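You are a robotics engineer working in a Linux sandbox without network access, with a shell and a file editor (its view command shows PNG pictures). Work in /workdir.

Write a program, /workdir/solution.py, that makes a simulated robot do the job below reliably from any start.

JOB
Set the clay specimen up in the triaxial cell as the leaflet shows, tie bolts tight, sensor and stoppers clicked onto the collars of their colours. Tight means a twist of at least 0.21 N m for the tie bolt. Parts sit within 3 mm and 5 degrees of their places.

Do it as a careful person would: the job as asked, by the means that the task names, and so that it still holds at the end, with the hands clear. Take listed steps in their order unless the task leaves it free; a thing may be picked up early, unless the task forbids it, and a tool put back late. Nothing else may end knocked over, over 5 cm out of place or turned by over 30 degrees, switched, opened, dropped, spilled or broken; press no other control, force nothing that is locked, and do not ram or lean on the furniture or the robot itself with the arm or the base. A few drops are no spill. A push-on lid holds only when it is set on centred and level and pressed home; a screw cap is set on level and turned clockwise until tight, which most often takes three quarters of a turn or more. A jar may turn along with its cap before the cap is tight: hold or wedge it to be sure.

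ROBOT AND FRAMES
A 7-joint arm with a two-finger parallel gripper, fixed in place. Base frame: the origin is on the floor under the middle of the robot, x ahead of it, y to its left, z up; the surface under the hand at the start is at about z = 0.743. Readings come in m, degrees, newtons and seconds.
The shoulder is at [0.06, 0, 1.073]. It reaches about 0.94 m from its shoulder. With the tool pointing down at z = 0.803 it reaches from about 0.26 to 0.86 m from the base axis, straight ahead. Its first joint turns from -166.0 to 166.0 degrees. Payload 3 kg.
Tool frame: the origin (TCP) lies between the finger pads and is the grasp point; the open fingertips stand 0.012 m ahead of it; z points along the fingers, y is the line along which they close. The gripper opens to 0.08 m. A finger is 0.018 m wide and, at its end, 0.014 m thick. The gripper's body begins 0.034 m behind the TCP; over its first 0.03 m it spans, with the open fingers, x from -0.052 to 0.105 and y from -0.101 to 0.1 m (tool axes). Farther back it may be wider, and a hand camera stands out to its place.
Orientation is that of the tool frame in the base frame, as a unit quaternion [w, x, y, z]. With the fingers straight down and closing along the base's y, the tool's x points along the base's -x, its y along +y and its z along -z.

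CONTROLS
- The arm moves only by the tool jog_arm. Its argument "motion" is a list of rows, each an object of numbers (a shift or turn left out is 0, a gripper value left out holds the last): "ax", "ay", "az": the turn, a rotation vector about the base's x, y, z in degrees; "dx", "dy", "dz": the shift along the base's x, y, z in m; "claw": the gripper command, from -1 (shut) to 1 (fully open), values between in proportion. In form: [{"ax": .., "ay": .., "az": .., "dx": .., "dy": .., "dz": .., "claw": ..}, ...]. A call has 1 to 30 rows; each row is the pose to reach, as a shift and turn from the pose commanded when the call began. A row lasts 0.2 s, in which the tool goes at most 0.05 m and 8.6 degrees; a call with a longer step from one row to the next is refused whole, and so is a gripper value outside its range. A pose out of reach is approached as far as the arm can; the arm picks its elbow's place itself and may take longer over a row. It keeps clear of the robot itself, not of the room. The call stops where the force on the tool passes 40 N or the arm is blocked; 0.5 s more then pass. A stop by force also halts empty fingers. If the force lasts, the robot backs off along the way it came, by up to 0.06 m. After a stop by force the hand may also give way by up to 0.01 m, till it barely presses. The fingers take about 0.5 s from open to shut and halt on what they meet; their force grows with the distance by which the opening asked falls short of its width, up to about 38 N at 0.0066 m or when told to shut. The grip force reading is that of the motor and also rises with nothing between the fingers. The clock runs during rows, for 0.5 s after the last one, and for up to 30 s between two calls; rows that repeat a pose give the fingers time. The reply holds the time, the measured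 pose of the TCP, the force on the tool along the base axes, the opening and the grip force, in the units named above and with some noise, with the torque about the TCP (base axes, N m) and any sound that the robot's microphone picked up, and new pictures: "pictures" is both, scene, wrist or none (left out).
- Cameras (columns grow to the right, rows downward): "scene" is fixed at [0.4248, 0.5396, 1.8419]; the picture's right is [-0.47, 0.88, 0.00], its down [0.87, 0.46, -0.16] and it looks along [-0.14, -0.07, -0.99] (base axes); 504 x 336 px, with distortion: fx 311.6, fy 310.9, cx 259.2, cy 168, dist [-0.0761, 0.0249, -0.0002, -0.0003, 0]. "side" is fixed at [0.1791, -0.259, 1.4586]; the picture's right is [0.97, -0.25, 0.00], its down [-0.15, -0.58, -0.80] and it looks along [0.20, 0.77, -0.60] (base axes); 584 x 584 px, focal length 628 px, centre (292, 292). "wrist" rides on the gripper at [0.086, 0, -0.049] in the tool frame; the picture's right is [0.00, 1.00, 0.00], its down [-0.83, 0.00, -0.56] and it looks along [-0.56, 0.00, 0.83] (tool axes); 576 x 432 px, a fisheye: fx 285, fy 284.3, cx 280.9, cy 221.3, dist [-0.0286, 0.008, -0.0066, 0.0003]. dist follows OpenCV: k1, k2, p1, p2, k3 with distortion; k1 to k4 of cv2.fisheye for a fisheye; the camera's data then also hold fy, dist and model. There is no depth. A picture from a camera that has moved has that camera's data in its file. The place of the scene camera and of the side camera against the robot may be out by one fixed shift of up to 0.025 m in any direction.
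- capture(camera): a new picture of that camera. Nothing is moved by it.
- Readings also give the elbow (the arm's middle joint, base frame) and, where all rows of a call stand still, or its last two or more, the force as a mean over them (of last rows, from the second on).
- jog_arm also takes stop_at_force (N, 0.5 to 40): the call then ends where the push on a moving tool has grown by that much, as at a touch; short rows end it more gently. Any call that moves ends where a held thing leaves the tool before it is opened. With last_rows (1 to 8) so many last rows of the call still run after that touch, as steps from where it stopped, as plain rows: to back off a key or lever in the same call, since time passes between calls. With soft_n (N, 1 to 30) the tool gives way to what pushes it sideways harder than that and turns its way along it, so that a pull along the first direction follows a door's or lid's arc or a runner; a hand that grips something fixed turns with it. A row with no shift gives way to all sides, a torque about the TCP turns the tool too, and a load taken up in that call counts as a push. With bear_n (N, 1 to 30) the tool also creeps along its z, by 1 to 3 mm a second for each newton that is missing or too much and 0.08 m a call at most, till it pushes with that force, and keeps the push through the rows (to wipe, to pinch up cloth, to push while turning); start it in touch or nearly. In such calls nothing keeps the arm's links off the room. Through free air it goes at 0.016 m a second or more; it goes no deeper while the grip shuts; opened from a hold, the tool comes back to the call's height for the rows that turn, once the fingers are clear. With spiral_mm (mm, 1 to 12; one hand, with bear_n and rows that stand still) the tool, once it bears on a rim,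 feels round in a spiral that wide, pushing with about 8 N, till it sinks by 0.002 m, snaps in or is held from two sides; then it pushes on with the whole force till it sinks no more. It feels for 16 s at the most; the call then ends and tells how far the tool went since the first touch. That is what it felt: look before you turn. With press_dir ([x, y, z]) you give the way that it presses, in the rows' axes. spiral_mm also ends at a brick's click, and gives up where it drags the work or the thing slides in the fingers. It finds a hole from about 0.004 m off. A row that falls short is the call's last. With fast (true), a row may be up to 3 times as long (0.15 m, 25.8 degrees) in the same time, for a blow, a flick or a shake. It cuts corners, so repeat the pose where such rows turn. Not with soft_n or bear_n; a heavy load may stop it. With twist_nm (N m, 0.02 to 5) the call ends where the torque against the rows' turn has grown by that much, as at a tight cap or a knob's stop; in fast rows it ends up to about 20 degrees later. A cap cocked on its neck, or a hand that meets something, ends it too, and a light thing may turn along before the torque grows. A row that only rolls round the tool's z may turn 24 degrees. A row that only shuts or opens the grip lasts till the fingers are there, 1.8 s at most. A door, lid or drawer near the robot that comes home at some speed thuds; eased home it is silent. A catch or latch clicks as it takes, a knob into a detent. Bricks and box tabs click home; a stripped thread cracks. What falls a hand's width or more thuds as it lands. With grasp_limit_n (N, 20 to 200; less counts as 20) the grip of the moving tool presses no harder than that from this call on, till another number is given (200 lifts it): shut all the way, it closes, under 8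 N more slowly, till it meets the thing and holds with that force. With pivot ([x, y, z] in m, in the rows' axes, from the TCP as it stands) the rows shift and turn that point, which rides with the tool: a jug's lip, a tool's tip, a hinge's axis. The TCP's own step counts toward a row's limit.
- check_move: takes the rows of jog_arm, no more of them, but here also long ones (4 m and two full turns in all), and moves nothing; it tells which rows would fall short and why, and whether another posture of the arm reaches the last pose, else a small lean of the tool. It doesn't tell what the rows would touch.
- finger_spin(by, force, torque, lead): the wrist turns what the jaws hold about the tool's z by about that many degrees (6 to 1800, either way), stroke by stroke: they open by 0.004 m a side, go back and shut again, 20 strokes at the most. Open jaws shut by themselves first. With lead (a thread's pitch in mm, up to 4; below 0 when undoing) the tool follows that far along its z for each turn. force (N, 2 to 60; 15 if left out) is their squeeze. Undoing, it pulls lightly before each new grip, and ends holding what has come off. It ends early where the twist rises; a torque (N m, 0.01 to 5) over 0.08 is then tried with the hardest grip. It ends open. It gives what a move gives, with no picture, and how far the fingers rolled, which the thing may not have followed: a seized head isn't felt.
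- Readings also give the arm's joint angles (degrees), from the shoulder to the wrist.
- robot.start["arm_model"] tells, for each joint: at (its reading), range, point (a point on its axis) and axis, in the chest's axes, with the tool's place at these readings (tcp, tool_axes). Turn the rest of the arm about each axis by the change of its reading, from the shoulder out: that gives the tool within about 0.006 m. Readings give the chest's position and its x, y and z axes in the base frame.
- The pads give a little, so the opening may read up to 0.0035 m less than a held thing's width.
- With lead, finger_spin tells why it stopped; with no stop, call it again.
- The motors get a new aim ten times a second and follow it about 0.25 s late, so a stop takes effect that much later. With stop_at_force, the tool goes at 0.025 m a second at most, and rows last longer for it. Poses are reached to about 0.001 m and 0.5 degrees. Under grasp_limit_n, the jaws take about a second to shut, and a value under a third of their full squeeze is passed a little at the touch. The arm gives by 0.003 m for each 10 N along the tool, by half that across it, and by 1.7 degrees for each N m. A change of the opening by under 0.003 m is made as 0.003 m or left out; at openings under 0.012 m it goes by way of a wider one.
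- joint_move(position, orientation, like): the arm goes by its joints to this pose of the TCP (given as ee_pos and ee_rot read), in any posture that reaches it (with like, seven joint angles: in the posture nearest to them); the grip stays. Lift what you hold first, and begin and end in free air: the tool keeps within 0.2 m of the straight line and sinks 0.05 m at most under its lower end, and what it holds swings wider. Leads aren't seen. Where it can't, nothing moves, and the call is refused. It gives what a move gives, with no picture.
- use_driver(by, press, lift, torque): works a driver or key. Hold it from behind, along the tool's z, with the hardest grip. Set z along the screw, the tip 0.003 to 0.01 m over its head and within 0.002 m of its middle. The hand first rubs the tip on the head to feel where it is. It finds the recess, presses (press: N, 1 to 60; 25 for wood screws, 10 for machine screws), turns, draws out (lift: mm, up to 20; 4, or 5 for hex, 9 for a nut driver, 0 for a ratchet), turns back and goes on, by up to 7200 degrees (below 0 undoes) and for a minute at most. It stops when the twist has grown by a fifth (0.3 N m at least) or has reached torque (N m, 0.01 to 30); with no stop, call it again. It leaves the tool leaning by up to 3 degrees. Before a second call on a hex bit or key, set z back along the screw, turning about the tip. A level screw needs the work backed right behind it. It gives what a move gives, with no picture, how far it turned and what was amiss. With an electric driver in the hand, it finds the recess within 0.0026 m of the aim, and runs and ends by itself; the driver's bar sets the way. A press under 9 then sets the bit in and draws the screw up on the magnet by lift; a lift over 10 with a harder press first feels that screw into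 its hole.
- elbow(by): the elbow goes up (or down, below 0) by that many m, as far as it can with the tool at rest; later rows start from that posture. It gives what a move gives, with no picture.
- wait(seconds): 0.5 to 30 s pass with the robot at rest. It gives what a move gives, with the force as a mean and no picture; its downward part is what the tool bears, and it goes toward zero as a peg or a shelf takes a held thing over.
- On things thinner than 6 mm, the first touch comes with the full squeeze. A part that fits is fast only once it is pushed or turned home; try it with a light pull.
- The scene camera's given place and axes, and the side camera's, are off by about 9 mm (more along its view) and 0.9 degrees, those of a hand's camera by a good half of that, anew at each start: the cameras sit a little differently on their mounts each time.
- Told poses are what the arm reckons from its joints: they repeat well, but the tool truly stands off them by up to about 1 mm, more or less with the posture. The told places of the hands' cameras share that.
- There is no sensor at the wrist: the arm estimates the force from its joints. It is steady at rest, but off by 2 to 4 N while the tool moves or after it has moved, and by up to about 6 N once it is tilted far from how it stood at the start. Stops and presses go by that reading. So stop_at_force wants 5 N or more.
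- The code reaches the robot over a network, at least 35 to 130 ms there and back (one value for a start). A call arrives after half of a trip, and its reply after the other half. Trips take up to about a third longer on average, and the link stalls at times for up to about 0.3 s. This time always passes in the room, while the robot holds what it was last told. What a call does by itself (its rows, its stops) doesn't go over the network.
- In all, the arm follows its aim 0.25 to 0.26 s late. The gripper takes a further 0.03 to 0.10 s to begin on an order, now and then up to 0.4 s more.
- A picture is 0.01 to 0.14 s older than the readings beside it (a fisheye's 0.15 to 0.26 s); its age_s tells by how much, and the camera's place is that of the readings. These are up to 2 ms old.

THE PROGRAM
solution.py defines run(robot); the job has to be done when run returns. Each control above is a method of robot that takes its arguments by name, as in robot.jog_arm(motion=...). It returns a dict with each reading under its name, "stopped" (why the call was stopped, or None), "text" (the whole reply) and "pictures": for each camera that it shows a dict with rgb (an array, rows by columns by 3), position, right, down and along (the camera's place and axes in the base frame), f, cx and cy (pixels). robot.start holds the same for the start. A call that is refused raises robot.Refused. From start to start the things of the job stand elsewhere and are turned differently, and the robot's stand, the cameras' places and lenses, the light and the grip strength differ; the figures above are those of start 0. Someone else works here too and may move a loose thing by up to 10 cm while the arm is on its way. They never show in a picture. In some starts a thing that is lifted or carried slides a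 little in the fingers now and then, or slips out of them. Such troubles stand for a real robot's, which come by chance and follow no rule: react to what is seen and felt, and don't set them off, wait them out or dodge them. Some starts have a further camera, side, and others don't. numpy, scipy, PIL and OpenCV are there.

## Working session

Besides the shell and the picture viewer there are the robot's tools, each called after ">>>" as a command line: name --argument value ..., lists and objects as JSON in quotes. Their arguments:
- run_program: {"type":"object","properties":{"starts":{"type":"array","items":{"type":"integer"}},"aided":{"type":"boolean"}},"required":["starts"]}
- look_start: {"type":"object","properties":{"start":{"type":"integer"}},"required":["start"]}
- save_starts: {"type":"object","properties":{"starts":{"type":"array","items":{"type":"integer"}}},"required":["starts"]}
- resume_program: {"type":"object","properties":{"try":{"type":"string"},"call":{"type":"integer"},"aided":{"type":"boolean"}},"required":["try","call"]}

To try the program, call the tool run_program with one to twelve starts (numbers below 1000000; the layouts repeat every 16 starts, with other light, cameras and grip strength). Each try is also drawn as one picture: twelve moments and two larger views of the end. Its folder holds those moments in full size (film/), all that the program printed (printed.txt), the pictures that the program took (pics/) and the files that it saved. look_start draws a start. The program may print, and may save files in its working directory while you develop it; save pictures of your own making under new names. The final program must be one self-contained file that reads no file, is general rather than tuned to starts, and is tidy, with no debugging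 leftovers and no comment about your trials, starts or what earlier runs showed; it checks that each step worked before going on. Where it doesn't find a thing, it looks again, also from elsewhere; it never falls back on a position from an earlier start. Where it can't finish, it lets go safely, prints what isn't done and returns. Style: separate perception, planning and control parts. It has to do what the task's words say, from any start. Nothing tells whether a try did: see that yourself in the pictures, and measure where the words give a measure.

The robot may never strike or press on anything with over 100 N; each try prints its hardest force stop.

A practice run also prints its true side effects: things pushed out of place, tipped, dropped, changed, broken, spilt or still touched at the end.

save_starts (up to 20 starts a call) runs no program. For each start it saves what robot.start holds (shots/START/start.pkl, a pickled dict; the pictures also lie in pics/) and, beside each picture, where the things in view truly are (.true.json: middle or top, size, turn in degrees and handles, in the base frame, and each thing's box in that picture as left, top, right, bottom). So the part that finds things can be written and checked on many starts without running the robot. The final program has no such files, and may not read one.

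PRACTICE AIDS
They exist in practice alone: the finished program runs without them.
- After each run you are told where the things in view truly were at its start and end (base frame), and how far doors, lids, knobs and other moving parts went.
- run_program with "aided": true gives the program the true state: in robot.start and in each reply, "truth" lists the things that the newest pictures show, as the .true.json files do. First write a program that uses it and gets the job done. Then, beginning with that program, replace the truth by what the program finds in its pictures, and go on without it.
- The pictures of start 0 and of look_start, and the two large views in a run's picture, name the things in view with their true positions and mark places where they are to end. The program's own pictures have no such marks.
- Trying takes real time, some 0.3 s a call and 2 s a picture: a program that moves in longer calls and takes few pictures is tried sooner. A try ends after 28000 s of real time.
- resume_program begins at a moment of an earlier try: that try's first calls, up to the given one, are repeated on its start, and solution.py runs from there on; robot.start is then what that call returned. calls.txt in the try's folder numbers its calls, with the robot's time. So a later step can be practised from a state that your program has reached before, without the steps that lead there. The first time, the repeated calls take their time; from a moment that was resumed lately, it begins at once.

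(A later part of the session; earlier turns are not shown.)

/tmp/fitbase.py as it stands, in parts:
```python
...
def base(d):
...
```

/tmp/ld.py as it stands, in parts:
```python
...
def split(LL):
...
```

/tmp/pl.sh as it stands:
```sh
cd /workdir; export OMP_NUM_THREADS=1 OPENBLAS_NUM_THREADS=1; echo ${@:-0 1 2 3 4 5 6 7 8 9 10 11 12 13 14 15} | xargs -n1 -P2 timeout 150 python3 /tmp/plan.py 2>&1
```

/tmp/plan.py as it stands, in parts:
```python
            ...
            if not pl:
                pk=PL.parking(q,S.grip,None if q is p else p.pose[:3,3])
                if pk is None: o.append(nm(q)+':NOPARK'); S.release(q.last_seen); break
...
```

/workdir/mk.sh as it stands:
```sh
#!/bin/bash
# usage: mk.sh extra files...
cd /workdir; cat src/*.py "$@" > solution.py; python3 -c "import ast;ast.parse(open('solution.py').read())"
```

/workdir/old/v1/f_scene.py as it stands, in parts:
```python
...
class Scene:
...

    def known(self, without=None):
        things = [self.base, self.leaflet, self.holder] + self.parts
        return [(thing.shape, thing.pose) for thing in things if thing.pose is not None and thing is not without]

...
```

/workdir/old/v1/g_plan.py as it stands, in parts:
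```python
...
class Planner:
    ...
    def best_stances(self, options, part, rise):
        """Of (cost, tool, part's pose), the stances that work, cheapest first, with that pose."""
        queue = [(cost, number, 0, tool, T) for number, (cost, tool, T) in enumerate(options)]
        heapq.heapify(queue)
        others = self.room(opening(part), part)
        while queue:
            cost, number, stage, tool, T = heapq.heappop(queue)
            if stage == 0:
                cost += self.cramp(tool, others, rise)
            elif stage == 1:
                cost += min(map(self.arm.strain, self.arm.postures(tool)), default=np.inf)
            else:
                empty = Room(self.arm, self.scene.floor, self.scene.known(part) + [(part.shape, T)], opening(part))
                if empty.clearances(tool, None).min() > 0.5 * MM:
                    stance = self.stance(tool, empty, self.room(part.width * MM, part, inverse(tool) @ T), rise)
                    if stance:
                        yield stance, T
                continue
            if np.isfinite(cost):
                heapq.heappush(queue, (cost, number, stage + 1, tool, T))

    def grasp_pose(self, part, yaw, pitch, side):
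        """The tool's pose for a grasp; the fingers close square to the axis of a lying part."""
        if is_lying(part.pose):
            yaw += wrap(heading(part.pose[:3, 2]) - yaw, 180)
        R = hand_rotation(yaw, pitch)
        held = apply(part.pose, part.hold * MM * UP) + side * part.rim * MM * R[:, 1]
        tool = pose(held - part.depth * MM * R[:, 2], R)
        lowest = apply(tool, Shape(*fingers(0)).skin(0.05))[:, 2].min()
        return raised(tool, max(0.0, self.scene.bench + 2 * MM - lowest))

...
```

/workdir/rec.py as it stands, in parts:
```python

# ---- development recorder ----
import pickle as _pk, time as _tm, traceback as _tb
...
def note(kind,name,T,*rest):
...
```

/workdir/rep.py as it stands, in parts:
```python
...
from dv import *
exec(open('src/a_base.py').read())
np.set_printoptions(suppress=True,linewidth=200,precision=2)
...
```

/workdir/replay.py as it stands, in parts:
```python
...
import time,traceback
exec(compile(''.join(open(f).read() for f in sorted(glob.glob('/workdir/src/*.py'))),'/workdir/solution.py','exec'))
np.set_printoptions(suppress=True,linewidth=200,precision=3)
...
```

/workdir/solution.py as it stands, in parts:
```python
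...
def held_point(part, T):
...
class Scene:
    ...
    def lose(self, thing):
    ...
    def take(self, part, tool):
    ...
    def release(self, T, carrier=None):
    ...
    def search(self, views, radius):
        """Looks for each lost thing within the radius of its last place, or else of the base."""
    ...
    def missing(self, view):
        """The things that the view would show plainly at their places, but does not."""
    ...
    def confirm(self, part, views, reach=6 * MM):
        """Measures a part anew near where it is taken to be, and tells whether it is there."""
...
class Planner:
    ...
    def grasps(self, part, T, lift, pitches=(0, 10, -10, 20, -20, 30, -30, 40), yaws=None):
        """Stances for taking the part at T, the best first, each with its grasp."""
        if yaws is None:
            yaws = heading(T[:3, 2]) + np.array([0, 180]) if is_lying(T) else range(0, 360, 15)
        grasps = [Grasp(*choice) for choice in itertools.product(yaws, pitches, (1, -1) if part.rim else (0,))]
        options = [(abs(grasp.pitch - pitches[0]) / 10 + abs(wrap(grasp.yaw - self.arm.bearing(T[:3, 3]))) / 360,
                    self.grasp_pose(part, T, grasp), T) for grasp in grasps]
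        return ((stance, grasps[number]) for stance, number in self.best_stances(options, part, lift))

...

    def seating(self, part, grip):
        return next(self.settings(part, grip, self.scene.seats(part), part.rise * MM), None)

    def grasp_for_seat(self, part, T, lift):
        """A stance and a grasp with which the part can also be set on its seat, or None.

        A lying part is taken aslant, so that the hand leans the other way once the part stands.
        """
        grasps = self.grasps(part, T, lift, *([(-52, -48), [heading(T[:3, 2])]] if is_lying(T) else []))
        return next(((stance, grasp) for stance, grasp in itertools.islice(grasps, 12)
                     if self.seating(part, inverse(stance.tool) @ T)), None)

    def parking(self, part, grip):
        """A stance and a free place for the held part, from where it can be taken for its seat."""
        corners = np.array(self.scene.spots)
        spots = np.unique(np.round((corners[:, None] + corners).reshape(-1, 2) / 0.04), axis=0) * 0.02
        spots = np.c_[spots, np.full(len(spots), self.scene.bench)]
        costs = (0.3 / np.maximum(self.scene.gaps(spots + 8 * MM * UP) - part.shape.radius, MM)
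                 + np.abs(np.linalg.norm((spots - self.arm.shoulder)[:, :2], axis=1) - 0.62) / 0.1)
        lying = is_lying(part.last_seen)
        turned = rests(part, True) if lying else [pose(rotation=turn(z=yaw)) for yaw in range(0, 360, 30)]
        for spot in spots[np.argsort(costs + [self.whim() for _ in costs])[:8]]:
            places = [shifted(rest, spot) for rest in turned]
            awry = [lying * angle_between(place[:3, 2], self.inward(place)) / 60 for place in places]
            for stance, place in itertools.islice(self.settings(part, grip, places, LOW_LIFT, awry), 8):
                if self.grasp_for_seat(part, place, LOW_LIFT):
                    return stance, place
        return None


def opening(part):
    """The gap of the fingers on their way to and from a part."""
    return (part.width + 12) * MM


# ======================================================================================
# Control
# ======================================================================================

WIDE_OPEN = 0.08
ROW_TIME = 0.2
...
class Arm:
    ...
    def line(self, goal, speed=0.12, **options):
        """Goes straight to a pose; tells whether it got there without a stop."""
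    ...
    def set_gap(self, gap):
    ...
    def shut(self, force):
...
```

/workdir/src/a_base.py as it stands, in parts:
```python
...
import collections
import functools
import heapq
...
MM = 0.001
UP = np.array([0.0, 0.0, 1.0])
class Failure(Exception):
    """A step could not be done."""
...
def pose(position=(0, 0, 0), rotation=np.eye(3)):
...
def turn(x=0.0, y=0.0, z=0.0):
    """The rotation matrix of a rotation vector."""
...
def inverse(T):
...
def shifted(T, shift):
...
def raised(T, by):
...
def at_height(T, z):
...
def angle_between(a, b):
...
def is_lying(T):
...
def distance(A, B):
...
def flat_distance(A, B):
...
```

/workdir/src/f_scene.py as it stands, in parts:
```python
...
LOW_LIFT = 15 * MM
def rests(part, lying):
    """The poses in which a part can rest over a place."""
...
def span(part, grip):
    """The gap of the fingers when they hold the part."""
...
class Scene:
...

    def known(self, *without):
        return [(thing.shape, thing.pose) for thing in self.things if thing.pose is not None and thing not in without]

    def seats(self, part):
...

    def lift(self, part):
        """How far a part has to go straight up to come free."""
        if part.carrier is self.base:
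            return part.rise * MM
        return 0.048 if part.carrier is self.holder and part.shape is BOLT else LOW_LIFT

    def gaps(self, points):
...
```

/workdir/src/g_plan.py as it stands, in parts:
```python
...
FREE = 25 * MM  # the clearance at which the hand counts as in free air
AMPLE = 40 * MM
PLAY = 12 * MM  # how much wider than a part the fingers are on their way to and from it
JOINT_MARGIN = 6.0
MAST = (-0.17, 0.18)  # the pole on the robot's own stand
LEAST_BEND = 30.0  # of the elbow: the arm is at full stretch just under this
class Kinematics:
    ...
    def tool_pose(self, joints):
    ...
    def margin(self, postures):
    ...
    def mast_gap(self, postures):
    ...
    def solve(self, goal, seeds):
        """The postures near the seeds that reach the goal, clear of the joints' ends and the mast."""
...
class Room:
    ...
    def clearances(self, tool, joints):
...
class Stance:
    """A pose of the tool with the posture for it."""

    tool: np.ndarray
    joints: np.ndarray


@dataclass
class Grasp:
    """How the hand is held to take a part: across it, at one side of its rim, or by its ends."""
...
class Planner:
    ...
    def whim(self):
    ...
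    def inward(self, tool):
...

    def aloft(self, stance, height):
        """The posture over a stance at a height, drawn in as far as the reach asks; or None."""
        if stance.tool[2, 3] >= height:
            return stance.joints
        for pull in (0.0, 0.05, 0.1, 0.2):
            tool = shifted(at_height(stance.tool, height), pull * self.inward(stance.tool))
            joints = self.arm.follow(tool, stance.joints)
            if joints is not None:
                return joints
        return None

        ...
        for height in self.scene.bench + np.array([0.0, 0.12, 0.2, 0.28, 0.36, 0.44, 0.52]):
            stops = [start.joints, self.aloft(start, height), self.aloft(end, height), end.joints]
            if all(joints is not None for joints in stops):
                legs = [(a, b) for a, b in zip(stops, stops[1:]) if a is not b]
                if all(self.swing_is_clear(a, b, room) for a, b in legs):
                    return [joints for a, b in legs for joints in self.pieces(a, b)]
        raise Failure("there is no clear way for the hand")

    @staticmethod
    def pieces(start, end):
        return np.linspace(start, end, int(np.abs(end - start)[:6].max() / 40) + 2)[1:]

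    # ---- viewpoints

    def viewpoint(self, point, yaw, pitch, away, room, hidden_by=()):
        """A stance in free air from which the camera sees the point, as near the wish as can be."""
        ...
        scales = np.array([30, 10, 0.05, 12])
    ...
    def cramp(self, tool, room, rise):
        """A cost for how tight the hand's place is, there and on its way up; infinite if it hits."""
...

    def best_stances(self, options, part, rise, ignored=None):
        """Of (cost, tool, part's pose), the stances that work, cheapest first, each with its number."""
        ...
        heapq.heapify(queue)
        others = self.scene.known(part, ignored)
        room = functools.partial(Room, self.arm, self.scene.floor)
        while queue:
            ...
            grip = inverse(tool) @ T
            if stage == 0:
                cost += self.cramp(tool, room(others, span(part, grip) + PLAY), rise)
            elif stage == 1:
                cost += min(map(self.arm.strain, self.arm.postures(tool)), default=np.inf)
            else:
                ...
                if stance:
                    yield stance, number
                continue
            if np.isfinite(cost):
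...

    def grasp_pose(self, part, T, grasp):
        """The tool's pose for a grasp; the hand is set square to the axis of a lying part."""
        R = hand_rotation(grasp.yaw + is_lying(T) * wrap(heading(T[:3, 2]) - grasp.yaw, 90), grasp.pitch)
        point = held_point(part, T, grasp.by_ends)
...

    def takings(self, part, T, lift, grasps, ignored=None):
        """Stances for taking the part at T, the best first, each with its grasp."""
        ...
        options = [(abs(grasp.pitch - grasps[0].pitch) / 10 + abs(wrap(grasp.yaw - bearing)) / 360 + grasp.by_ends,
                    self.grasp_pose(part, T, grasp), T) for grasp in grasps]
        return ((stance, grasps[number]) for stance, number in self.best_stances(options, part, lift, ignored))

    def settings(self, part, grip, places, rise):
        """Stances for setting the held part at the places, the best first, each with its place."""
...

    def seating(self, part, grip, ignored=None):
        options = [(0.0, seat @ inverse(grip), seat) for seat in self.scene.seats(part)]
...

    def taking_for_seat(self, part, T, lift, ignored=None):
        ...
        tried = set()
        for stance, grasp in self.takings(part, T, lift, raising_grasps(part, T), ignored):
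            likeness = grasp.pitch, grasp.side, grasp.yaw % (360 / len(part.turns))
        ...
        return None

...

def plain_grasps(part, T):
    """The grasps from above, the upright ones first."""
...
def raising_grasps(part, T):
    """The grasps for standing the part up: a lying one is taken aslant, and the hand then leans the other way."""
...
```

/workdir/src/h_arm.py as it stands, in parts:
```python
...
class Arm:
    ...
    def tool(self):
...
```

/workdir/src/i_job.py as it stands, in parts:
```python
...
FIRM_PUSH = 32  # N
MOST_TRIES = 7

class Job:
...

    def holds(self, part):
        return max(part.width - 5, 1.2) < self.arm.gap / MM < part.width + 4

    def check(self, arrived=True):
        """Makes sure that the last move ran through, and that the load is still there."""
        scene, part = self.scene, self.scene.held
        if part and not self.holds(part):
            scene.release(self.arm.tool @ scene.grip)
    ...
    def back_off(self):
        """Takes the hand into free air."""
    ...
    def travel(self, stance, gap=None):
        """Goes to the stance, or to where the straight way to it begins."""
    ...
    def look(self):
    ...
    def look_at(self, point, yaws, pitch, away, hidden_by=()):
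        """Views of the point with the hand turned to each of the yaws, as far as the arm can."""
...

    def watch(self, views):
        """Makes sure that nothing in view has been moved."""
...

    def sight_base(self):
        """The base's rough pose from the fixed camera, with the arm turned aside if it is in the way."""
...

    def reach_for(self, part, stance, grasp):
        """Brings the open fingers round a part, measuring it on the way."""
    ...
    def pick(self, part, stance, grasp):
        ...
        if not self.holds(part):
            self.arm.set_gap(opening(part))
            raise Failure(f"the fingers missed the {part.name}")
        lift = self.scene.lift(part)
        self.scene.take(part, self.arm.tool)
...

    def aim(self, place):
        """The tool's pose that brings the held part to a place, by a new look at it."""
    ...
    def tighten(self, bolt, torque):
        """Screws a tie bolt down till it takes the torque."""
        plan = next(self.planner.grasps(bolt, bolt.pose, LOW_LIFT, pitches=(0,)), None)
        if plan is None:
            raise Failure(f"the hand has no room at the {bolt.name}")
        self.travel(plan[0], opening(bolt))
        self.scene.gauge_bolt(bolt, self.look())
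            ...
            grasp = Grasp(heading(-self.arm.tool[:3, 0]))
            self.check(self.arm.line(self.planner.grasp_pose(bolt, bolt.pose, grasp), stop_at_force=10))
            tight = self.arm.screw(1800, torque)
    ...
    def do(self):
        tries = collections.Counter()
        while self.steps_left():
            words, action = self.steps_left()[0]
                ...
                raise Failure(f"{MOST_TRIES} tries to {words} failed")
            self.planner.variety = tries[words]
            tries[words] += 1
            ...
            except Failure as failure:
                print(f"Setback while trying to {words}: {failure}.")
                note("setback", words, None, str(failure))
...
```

```bash
cd /workdir && python3 - <<'E'
p='src/a_base.py'; s=open(p).read().replace("import functools","import contextlib\nimport functools"); open(p,'w').write(s)
p='src/f_scene.py'; s=open(p).read()
s=s.replace("def known(self, *without):","def known(self, without=None):").replace("is not None and thing not in without]","is not None and thing is not without]")
s=s.replace('''    def lift(self, part):''','''    @contextlib.contextmanager
    def supposing(self, poses):
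        """Lets things stand elsewhere while a plan is weighed."""
        real = {thing: thing.pose for thing in poses}
        try:
            for thing in poses:
                thing.pose = poses[thing]
            yield
        finally:
            for thing in poses:
                thing.pose = real[thing]

    def at_turn_of(self, part):
        """Supposes that all the parts before this one sit on their seats."""
        return self.supposing({other: self.seats(other)[0] for other in self.parts[:self.parts.index(part)]})

    def lift(self, part):''')
open(p,'w').write(s)

p='src/g_plan.py'; s=open(p).read()
a=s.index("    def aloft("); b=s.index("    @staticmethod\n    def pieces")
s=s[:a]+'''    def stopovers(self, stance):
        """The stance's posture, and postures over it: straight up, drawn in, or raised by the shoulder."""
        stops = [stance.joints]
        for height in self.scene.bench + np.arange(0.12, 0.55, 0.08):
            if height > stance.tool[2, 3]:
                tools = [shifted(at_height(stance.tool, height), pull * self.inward(stance.tool))
                         for pull in (0.0, 0.06, 0.12, 0.2)]
                stops += [joints for tool in tools for joints in self.arm.solve(tool, [stance.joints])][:2]
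        return stops + [stance.joints - by * np.array([0, 1, 0, 0.2, 0, 0, 0]) for by in (12, 24, 36)]

    def swing_clearance(self, start, end, room):
        """The least clearance on a swing; its first and last steps may be a little tighter."""
        postures = np.linspace(start, end, int(np.abs(end - start).max() / 2) + 3)
        off_mast = self.arm.mast_gap(postures)
        if off_mast.min() < min(off_mast[0], 0.17) - 0.03 or self.arm.margin(end) < 0:
            return 0.0
        least = AMPLE
        for step in sorted(range(len(postures)), key=lambda step: step % 8):
            gap = room.clearances(self.arm.tool_pose(postures[step]), postures[step]).min()
            least = min(least, gap / (0.7 if min(step, len(postures) - 1 - step) < 4 else 1))
            if least < TIGHT:
                break
        return least

    def route(self, start, end, room):
        """The postures to swing through between two stances in free air."""
        def length(way):
            tools = [self.arm.tool_pose(joints) for joints in way]
            return sum(distance(A, B) + angle_between(A[:3, 2], B[:3, 2]) / 100 for A, B in zip(tools, tools[1:]))

        @functools.cache
        def clearance(a, b):
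            return self.swing_clearance(np.array(a), np.array(b), room)

        ways = sorted(([start.joints, up, down, end.joints]
                       for up, down in itertools.product(self.stopovers(start), self.stopovers(end))), key=length)
        for wanted, way in itertools.product((FREE, TIGHT), ways):
            legs = [(a, b) for a, b in zip(way, way[1:]) if a is not b]
            if all(clearance(tuple(a), tuple(b)) >= wanted for a, b in legs[-1:] + legs[:-1]):
                return [joints for a, b in legs for joints in self.pieces(a, b)]
        raise Failure("there is no clear way for the hand")

'''+s[b:]
s=s.replace("AMPLE = 40 * MM\n","TIGHT = 14 * MM\nAMPLE = 40 * MM\n")
s=s.replace(", ignored=None)",")").replace("self.scene.known(part, ignored)","self.scene.known(part)").replace("part, lift, ignored))","part, lift))")
a=s.index("    def seating("); b=s.index("def plain_grasps")
s=s[:a]+'''    def seating(self, part, grip):
        return next(self.settings(part, grip, self.scene.seats(part), part.rise * MM), None)

    def taking_for_seat(self, part):
        """A stance and a grasp with which the part can also be set on its seat, or None."""
        tried = set()
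        for stance, grasp in self.takings(part, raising_grasps(part), self.scene.lift(part)):
            likeness = grasp.pitch, grasp.side, grasp.yaw % (360 / len(part.turns))
            if likeness not in tried and self.seating(part, inverse(stance.tool) @ part.pose):
                return stance, grasp
            tried.add(likeness)
        return None

    def taking(self, part):
        """A stance and a grasp that suit the part's seat, or else for putting it down elsewhere; or None."""
        return self.taking_for_seat(part) or self.taking_aside(part)

    def taking_aside(self, part):
        return next(self.takings(part, plain_grasps(part), self.scene.lift(part)), None)

    # ---- making room

    def will_be_hemmed_in(self, part):
        """Whether the growing cell will leave the hand no room at the part."""
        with self.scene.at_turn_of(part):
            return flat_distance(part.pose, self.scene.base.pose) < 0.2 and not self.taking(part)

    def hems_in(self, other, part):
        with self.scene.supposing({other: raised(other.pose, -1.0)}):
            return bool(self.taking(part))

    def next_pick(self, part):
        """What to take at a part's turn, as (part, stance, grasp): itself, or one that has to make room."""
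        plan = self.taking(part)
        loose = [other for other in self.scene.parts if other.carrier is None and other is not part]
        for other in sorted(loose, key=lambda other: distance(other.pose, part.pose)):
            if self.will_be_hemmed_in(other) if plan else self.hems_in(other, part):
                aside = self.taking_aside(other)
                if aside:
                    return other, *aside
        if plan is None:
            raise Failure(f"the hand has no room at the {part.name}")
        return part, *plan

    def free_spots(self, part):
        """Spots between those where parts have stood, the roomiest and handiest first."""
        scene = self.scene
        corners = np.array(scene.spots)
        spots = np.unique(np.round((corners[:, None] + 2 * corners).reshape(-1, 2) / 0.06), axis=0) * 0.02
        spots = np.c_[spots, np.full(len(spots), scene.bench)]
        room = np.minimum(scene.gaps(spots + 8 * MM * UP), np.linalg.norm(spots - scene.base.pose[:3, 3], axis=1) - 0.12)
        costs = (0.4 / np.maximum(room - part.shape.radius / 2, MM)
                 + np.abs(np.linalg.norm((spots - self.arm.shoulder)[:, :2], axis=1) - 0.55) / 0.1
                 + np.linalg.norm(spots - part.last_seen[:3, 3], axis=1) / 0.3)
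        chosen = []
        for spot in spots[np.argsort(costs + [self.whim() for _ in costs])]:
            if all(np.linalg.norm(spot - other) > 0.05 for other in chosen):
                chosen.append(spot)
        return chosen[:8]

    def parking(self, part, grip, due):
        """A stance and a free place for the held part, out of the way of the part that is due."""
        def suits(place):
            with self.scene.supposing({part: place}):
                with self.scene.at_turn_of(part):
                    handy = self.taking_for_seat(part)
                return handy and (due is part or self.taking(due))

        lying = is_lying(part.last_seen)
        turned = rests(part, True) if lying else [pose(rotation=turn(z=yaw)) for yaw in range(0, 360, 30)]
        fallback = None
        for spot in self.free_spots(part):
            places = [shifted(rest, spot) for rest in turned]
            for stance, place in itertools.islice(self.settings(part, grip, places, LOW_LIFT), 8 if lying else 1):
                if due is None or suits(place):
                    return stance, place
                fallback = fallback or (stance, place)
        return fallback


'''+s[b:]
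s=s.replace('''    def takings(self, part, T, lift, grasps):
        """Stances for taking the part at T, the best first, each with its grasp."""
        bearing = self.arm.bearing(T[:3, 3])''','''    def takings(self, part, grasps, lift):
        """Stances for taking the part, the best first, each with its grasp."""
        bearing = self.arm.bearing(part.pose[:3, 3])''').replace("self.grasp_pose(part, T, grasp), T) for","self.grasp_pose(part, grasp), part.pose) for")
s=s.replace('''    def grasp_pose(self, part, T, grasp):
        """The tool's pose for a grasp; the hand is set square to the axis of a lying part."""
''','''    def grasp_pose(self, part, grasp):
        """The tool's pose for a grasp; the hand is set square to the axis of a lying part."""
        T = part.pose
''')
a=s.index("def plain_grasps")
s=s[:a]+s[a:].replace("(part, T)","(part)").replace("(T)","(part.pose)").replace("T[:3, 2]","part.pose[:3, 2]")
open(p,'w').write(s)
p='/tmp/plan.py'; s=open(p).read().replace("None if q is p else p.pose[:3,3])","p)"); open(p,'w').write(s)
E
bash /tmp/pl.sh
```

```text
0 31s blu:-48 c9 s0.5/2.7 | sens:park0/14cm c25 | sens:-48 c9 s0.1/1.2 | red:-48 c9 s0.8/0.9
1 45s wall:park0/39cm c40 | plat:-30 c30 s0.3/0.0 | blu:-48 c9 s0.9/1.5 | sens:-48 c9 s1.2/1.2 | red:park0/14cm c36 | red:-48 c9 s0.4/0.6
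2 37s spec:20 c13 s0.7/0.1 | blu:parkE0/43cm c19 | blu:-48 c9 s1.1/1.3 | sens:parkE0/35cm c14 | sens:-48 c9 s1.2/1.2 | red:-48 c9 s2.1/0.6
3 37s head:20 c40 s0.7/0.1 | blu:-52 c3 s3.4/1.9 | sens:-48 c9 s0.4/1.2 | red:-48 c9 s1.0/0.8
4 41s head:20 c40 s0.0/0.2 | blu:-48 c9 s0.7/2.1 | sens:-48 c9 s0.6/1.1 | red:-48 c4 s0.8/0.7
5 31s blu:-48 c9 s3.0/3.0 | sens:parkE0/28cm c11 | sens:-48 c9 s1.0/1.2 | red:park0/9cm c40 | red:-48 c9 s1.3/0.8
7 30s blu:-48 c9 s1.2/2.4 | sens:-48 c9 s0.1/1.2 | red:-48 c9 s1.0/0.9
6 37s blu:parkE0/31cm c18 | wall:20 c31 s0.2/0.0 | blu:-48 c9 s0.2/1.6 | sens:-48 c9 s1.1/1.3 | red:-48 c9 s1.1/0.6
8 33s blu:-48 c7 s1.2/2.9 | sens:-48 c9 s0.2/1.2 | red:-48 c9 s1.1/0.9
9 51s wall:park0/38cm c40 | wall:park0/41cm c40 | head:20 c40 s0.1/0.0 | blu:-48 c9 s0.1/1.8 | sens:park0/11cm c38 | sens:-48 c9 s2.9/1.1 | red:0 c6 s0.0/0.8
10 28s head:20 c40 s1.1/0.1 | blu:park0/44cm c33 | blu:-48 c9 s0.4/1.5 | sens:-48 c2 s0.9/1.3 | red:park0/30cm c14 | red:-48 c9 s0.4/0.9
11 35s blu:-48 c9 s2.4/2.6 | red:-48 c9 s3.0/0.9
12 51s blu:park0/37cm c5 | blu:-48 c9 s0.0/2.6 | sens:-48 c9 s0.5/1.2 | red:parkE10/15cm c8 | red:-48 c9 s1.1/0.9
13 41s blu:parkE0/7cm c15 | head:20 c40 s0.0/0.3 | blu:-48 c2 s0.5/3.2 | sens:park0/10cm c40 | sens:-48 c9 s0.5/1.8 | red:-48 c9 s0.4/1.0
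14 33s wall:20 c31 s0.1/0.0 | blu:-48 c9 s1.1/2.9 | sens:-48 c4 s1.9/1.2 | red:-48 c9 s2.3/0.9
15 27s blu:-48 c8 s1.8/2.7 | sens:-48 c9 s1.3/1.2 | red:-48 c9 s0.4/0.9
```

```bash
cd /workdir && python3 - <<'E'
p='src/g_plan.py'; s=open(p).read()
s=s.replace('''    joints: np.ndarray

''','''    joints: np.ndarray
    cost: float = 0.0  # how awkward it is

''',1)
s=s.replace("                    yield stance, number\n","                    yield Stance(tool, stance.joints, cost), number\n")
s=s.replace('''            if stage == 0:
                cost += self.cramp(tool, room(others, span(part, grip) + PLAY), rise)
''','''            if stage == 0:
                upright = angle_between(tool[:3, 2], -UP) < MOST_LEAN
                cost += self.cramp(tool, room(others, span(part, grip) + PLAY), rise) if upright else np.inf
''')
s=s.replace("JOINT_MARGIN = 6.0\n","MOST_LEAN = 60.0  # of the hand\nJOINT_MARGIN = 6.0\n")
a=s.index("    def parking("); b=s.index("def plain_grasps")
s=s[:a]+'''    def cost_of_place(self, part, place):
        """How awkward a part will be to take from there; infinite if it hems in one that comes before it."""
        scene = self.scene
        with scene.supposing({part: place}):
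            with scene.at_turn_of(part):
                plan = self.taking_for_seat(part)
            sooner = [other for other in scene.parts[:scene.parts.index(part)]
                      if not other.seated and flat_distance(other.pose, place) < 0.25]
            return plan[0].cost if plan and (part.length < 60 or all(map(self.taking, sooner))) else np.inf

    def parking(self, part, grip):
        """A stance and a free place for the held part, or None."""
        lying = is_lying(part.last_seen)
        turned = rests(part, True) if lying else [pose(rotation=turn(z=yaw)) for yaw in range(0, 360, 30)]
        plans = []
        for spot in self.free_spots(part):
            settings = self.settings(part, grip, [shifted(rest, spot) for rest in turned], LOW_LIFT)
            plans += [(stance.cost + self.cost_of_place(part, place), stance, place)
                      for stance, place in itertools.islice(settings, 12 if lying else 1)]
            if any(np.isfinite(plan[0]) for plan in plans):
                break
        return min(plans, key=lambda plan: plan[0])[1:] if plans else None


'''+s[b:]
open(p,'w').write(s)
p='/tmp/plan.py'; s=open(p).read().replace("S.grip,p)","S.grip)"); open(p,'w').write(s)

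p='src/i_job.py'; s=open(p).read()
s=s.replace('''    def holds(self, part):
        return max(part.width - 5, 1.2) < self.arm.gap / MM < part.width + 4

''','')
s=s.replace("if part and not self.holds(part):","if part and not self.arm.holds(span(part, scene.grip)):")
a=s.index("    def reach_for("); b=s.index("    def aim(")
s=s[:a]+'''    def reach_for(self, part, grasp):
        """Brings the open fingers round a part, measuring it on the way."""
        views = []
        for reach in (6 * MM, 2 * MM):
            views.append(self.look())
            if not self.scene.confirm(part, views, reach):
                self.give_up_on([part])
            self.watch(views[-1:])
            self.check(self.arm.line(self.planner.grasp_pose(part, grasp), stop_at_force=10))

    def pick(self, part, stance, grasp):
        note("pick", part.name, None, grasp, stance.joints.round())
        width, lift = span(part, inverse(stance.tool) @ part.pose), self.scene.lift(part)
        self.travel(stance, width + PLAY)
        self.reach_for(part, grasp)
        self.arm.shut(part.squeeze)
        note("gap", part.name, None, self.arm.gap, self.arm.reply["gripper_force"])
        if not self.arm.holds(width):
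            self.arm.set_gap(width + PLAY)
            self.give_up_on([part])
        self.scene.take(part, self.arm.tool)
        self.check(self.arm.line(raised(self.arm.tool, lift), 0.04))

    def fetch(self, due):
        """Takes the part that is due, or one that has to make room, after a look at all round it."""
        part, stance, grasp = self.planner.next_pick(due)
        self.watch(self.look_at(held_point(part, part.pose), [grasp.yaw], 0, 0.26, self.scene.known(part)))
        self.pick(part, stance, grasp)

    def let_go(self, place, carrier=None):
        self.arm.set_gap(span(self.scene.held, self.scene.grip) + PLAY)
        self.scene.release(place, carrier)

'''+s[b:]
a=s.index("    def watch("); b=s.index("    def sight_base(")
s=s[:a]+'''    def give_up_on(self, things):
        """Backs off from things that are not where they were taken to be."""
        self.back_off()
        for thing in things:
            self.scene.lose(thing)
        raise Failure(f"the {things[0].name} had left its place")

    def watch(self, views):
        """Makes sure that nothing in view has been moved."""
        for view in views:
            gone = self.scene.missing(view)
            if gone:
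                self.give_up_on(gone)

'''+s[b:]
s=s.replace('''        self.arm.set_gap(opening(part))
        self.scene.release(place)
''','''        self.let_go(place)
''').replace('''        self.arm.set_gap(opening(part))
        scene.release(seat, scene.base)
''','''        self.let_go(seat, scene.base)
''')
s=s.replace("self.planner.grasps(bolt, bolt.pose, LOW_LIFT, pitches=(0,))","self.planner.takings(bolt, [Grasp(yaw) for yaw in range(0, 360, 15)], LOW_LIFT)").replace("opening(bolt)","bolt.width * MM + PLAY").replace("grasp_pose(bolt, bolt.pose, grasp)","grasp_pose(bolt, grasp)")
s=s.replace('''        tries = collections.Counter()
''','''        tries, setbacks = collections.Counter(), collections.Counter()
''').replace("self.planner.variety = tries[words]","self.planner.variety = setbacks[words]").replace('''                print(f"Setback''','''                setbacks[words] += 1
                print(f"Setback''').replace("MOST_TRIES = 7","MOST_TRIES = 8")
open(p,'w').write(s)
E
grep -n "opening" src/*.py; ./mk.sh rec.py
cat > /tmp/lint.py <<'E'
import ast,builtins,sys,re
src=open('/workdir/solution.py').read(); t=ast.parse(src)
defined=set(dir(builtins))
for n in ast.walk(t):
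    if isinstance(n,ast.Name) and isinstance(n.ctx,ast.Store): defined.add(n.id)
    elif isinstance(n,(ast.FunctionDef,ast.ClassDef)): defined.add(n.name)
    elif isinstance(n,ast.arg): defined.add(n.arg)
    elif isinstance(n,ast.alias): defined.add((n.asname or n.name).split('.')[0])
    elif isinstance(n,ast.ExceptHandler) and n.name: defined.add(n.name)
    elif isinstance(n,ast.Attribute) and isinstance(n.ctx,ast.Store): defined.add(n.attr)
for n in ast.walk(t):
    if isinstance(n,ast.Name) and n.id not in defined: print('undefined',n.id,n.lineno)
    if isinstance(n,ast.Attribute) and n.attr not in defined and re.search(r'(self|scene|arm|planner|part|job|view|thing)$',ast.unparse(n.value)): print('attr?',ast.unparse(n),n.lineno)
for n in ast.walk(t):
    names=[n.name] if isinstance(n,(ast.FunctionDef,ast.ClassDef)) else [n.id] if isinstance(n,ast.Name) and n.id.isupper() and len(n.id)>2 else []
    for x in names:
        if len(re.findall(r'\b'+x+r'\b',src))<2 and not x.startswith('_'): print('unused',x)
for i,l in enumerate(src.split('\n')):
    if len(l)>120 and 'note(' not in l and i<src[:src.find('# ---- development')].count('\n'): print('long',i+1,len(l))
E
python3 /tmp/lint.py; bash /tmp/pl.sh 9 13
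```

```text
undefined STATE 2050
attr? self.arm.holds 1828
attr? self.arm.holds 1678
long 1509 121
long 1556 126
13 39s blu:parkE0/8cm c15 | head:20 c40 s0.0/0.3 | blu:-48 c6 s0.1/3.2 | sens:park0/7cm c40 | sens:-48 c9 s0.1/1.8 | red:-48 c9 s0.4/1.0
9 51s wall:park0/4cm c40 | head:20 c40 s0.1/0.0 | blu:-48 c9 s0.1/1.8 | sens:park0/16cm c38 | sens:-48 c9 s0.1/1.1 | red:park0/31cm c40 | red:-48 c9 s0.0/0.7
```

```bash
cd /workdir && ls && cat mk.sh && wc -l src/* && cat src/h_arm.py
```

```text
calls.py
ctl.py
dv.py
exp1.py
exp2.py
exp3.py
exp4.py
geo.py
mk.sh
old
pics
pics.py
rec.py
rep.py
replay.py
runs
shots
solution.py
src
start0
tmp
#!/bin/bash
# usage: mk.sh extra files...
cd /workdir; cat src/*.py "$@" > solution.py; python3 -c "import ast;ast.parse(open('solution.py').read())"
  120 src/a_base.py
  204 src/b_solids.py
   73 src/c_parts.py
   62 src/c_things.py
  168 src/d_view.py
  195 src/e_fit.py
  312 src/f_scene.py
  424 src/g_plan.py
   86 src/h_arm.py
  355 src/i_job.py
 1999 total
# ======================================================================================
# Control
# ======================================================================================

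WIDE_OPEN = 0.08
ROW_TIME = 0.2
MOST_ROWS = 30


class Arm:
    """The robot's controls, with its latest readings."""

    def __init__(self, robot):
        self.robot = robot
        self.reply = robot.start

    @property
    def tool(self):
        w, x, y, z = self.reply["ee_rot"]
        return pose(self.reply["ee_pos"], Rotation.from_quat([x, y, z, w]).as_matrix())

    @property
    def stance(self):
        return Stance(self.tool, np.array(self.reply["joint angles"], float))

    @property
    def gap(self):
        return self.reply["finger_gap"]

    @property
    def stopped(self):
        return self.reply["stopped"]

    @property
    def push(self):
        """How hard the tool presses down."""
        return self.reply["ft_force"][2]

    @property
    def give(self):
        """How far that push has bent the arm."""
        return max(self.push, 0.0) * 0.25 * MM

    @property
    def heard_click(self):
        return any(sound in (self.reply.get("heard") or "") for sound in ("snap", "click"))

    def call(self, control, **arguments):
        try:
            self.reply = getattr(self.robot, control)(**arguments)
        except self.robot.Refused as refusal:
            raise Failure(f"{control} was refused: {refusal}") from refusal

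    def line(self, goal, speed=0.12, **options):
        """Goes straight to a pose; tells whether it got there without a stop."""
        way = np.r_[goal[:3, 3] - self.tool[:3, 3], turn_vector(goal[:3, :3] @ self.tool[:3, :3].T)]
        count = 1 + int(max(np.linalg.norm(way[:3]) / (speed * ROW_TIME), np.linalg.norm(way[3:]) / 6))
        for done in range(0, count, MOST_ROWS):
            rows = [dict(zip(("dx", "dy", "dz", "ax", "ay", "az"), (way * (row + 1) / count).tolist()))
                    for row in range(min(MOST_ROWS, count - done))]
            self.call("jog_arm", motion=rows, **options)
            if self.stopped:
                return False
        return True

    def swing(self, tool, joints):
        x, y, z, w = Rotation.from_matrix(tool[:3, :3]).as_quat().tolist()
        self.call("joint_move", position=tool[:3, 3].tolist(), orientation=[w, x, y, z], like=joints.tolist())
        return not self.stopped

    def set_gap(self, gap):
        self.call("jog_arm", motion=[{"claw": float(np.clip(2 * gap / WIDE_OPEN - 1, -1, 1))}] * 4)

    def shut(self, force):
        self.call("jog_arm", motion=[{"claw": -1.0}] * 4, grasp_limit_n=force)

    def screw(self, by, torque):
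        """Turns what lies between the fingers clockwise; tells whether it came to the torque."""
        self.call("finger_spin", by=by, force=20, torque=torque, lead=THREAD_PITCH)
        return "torque asked" in (self.stopped or "")

    def picture(self, camera="wrist"):
        self.call("jog_arm", motion=[{"dz": 0.0}] * 2, pictures=camera)
        return self.reply["pictures"][camera]
```

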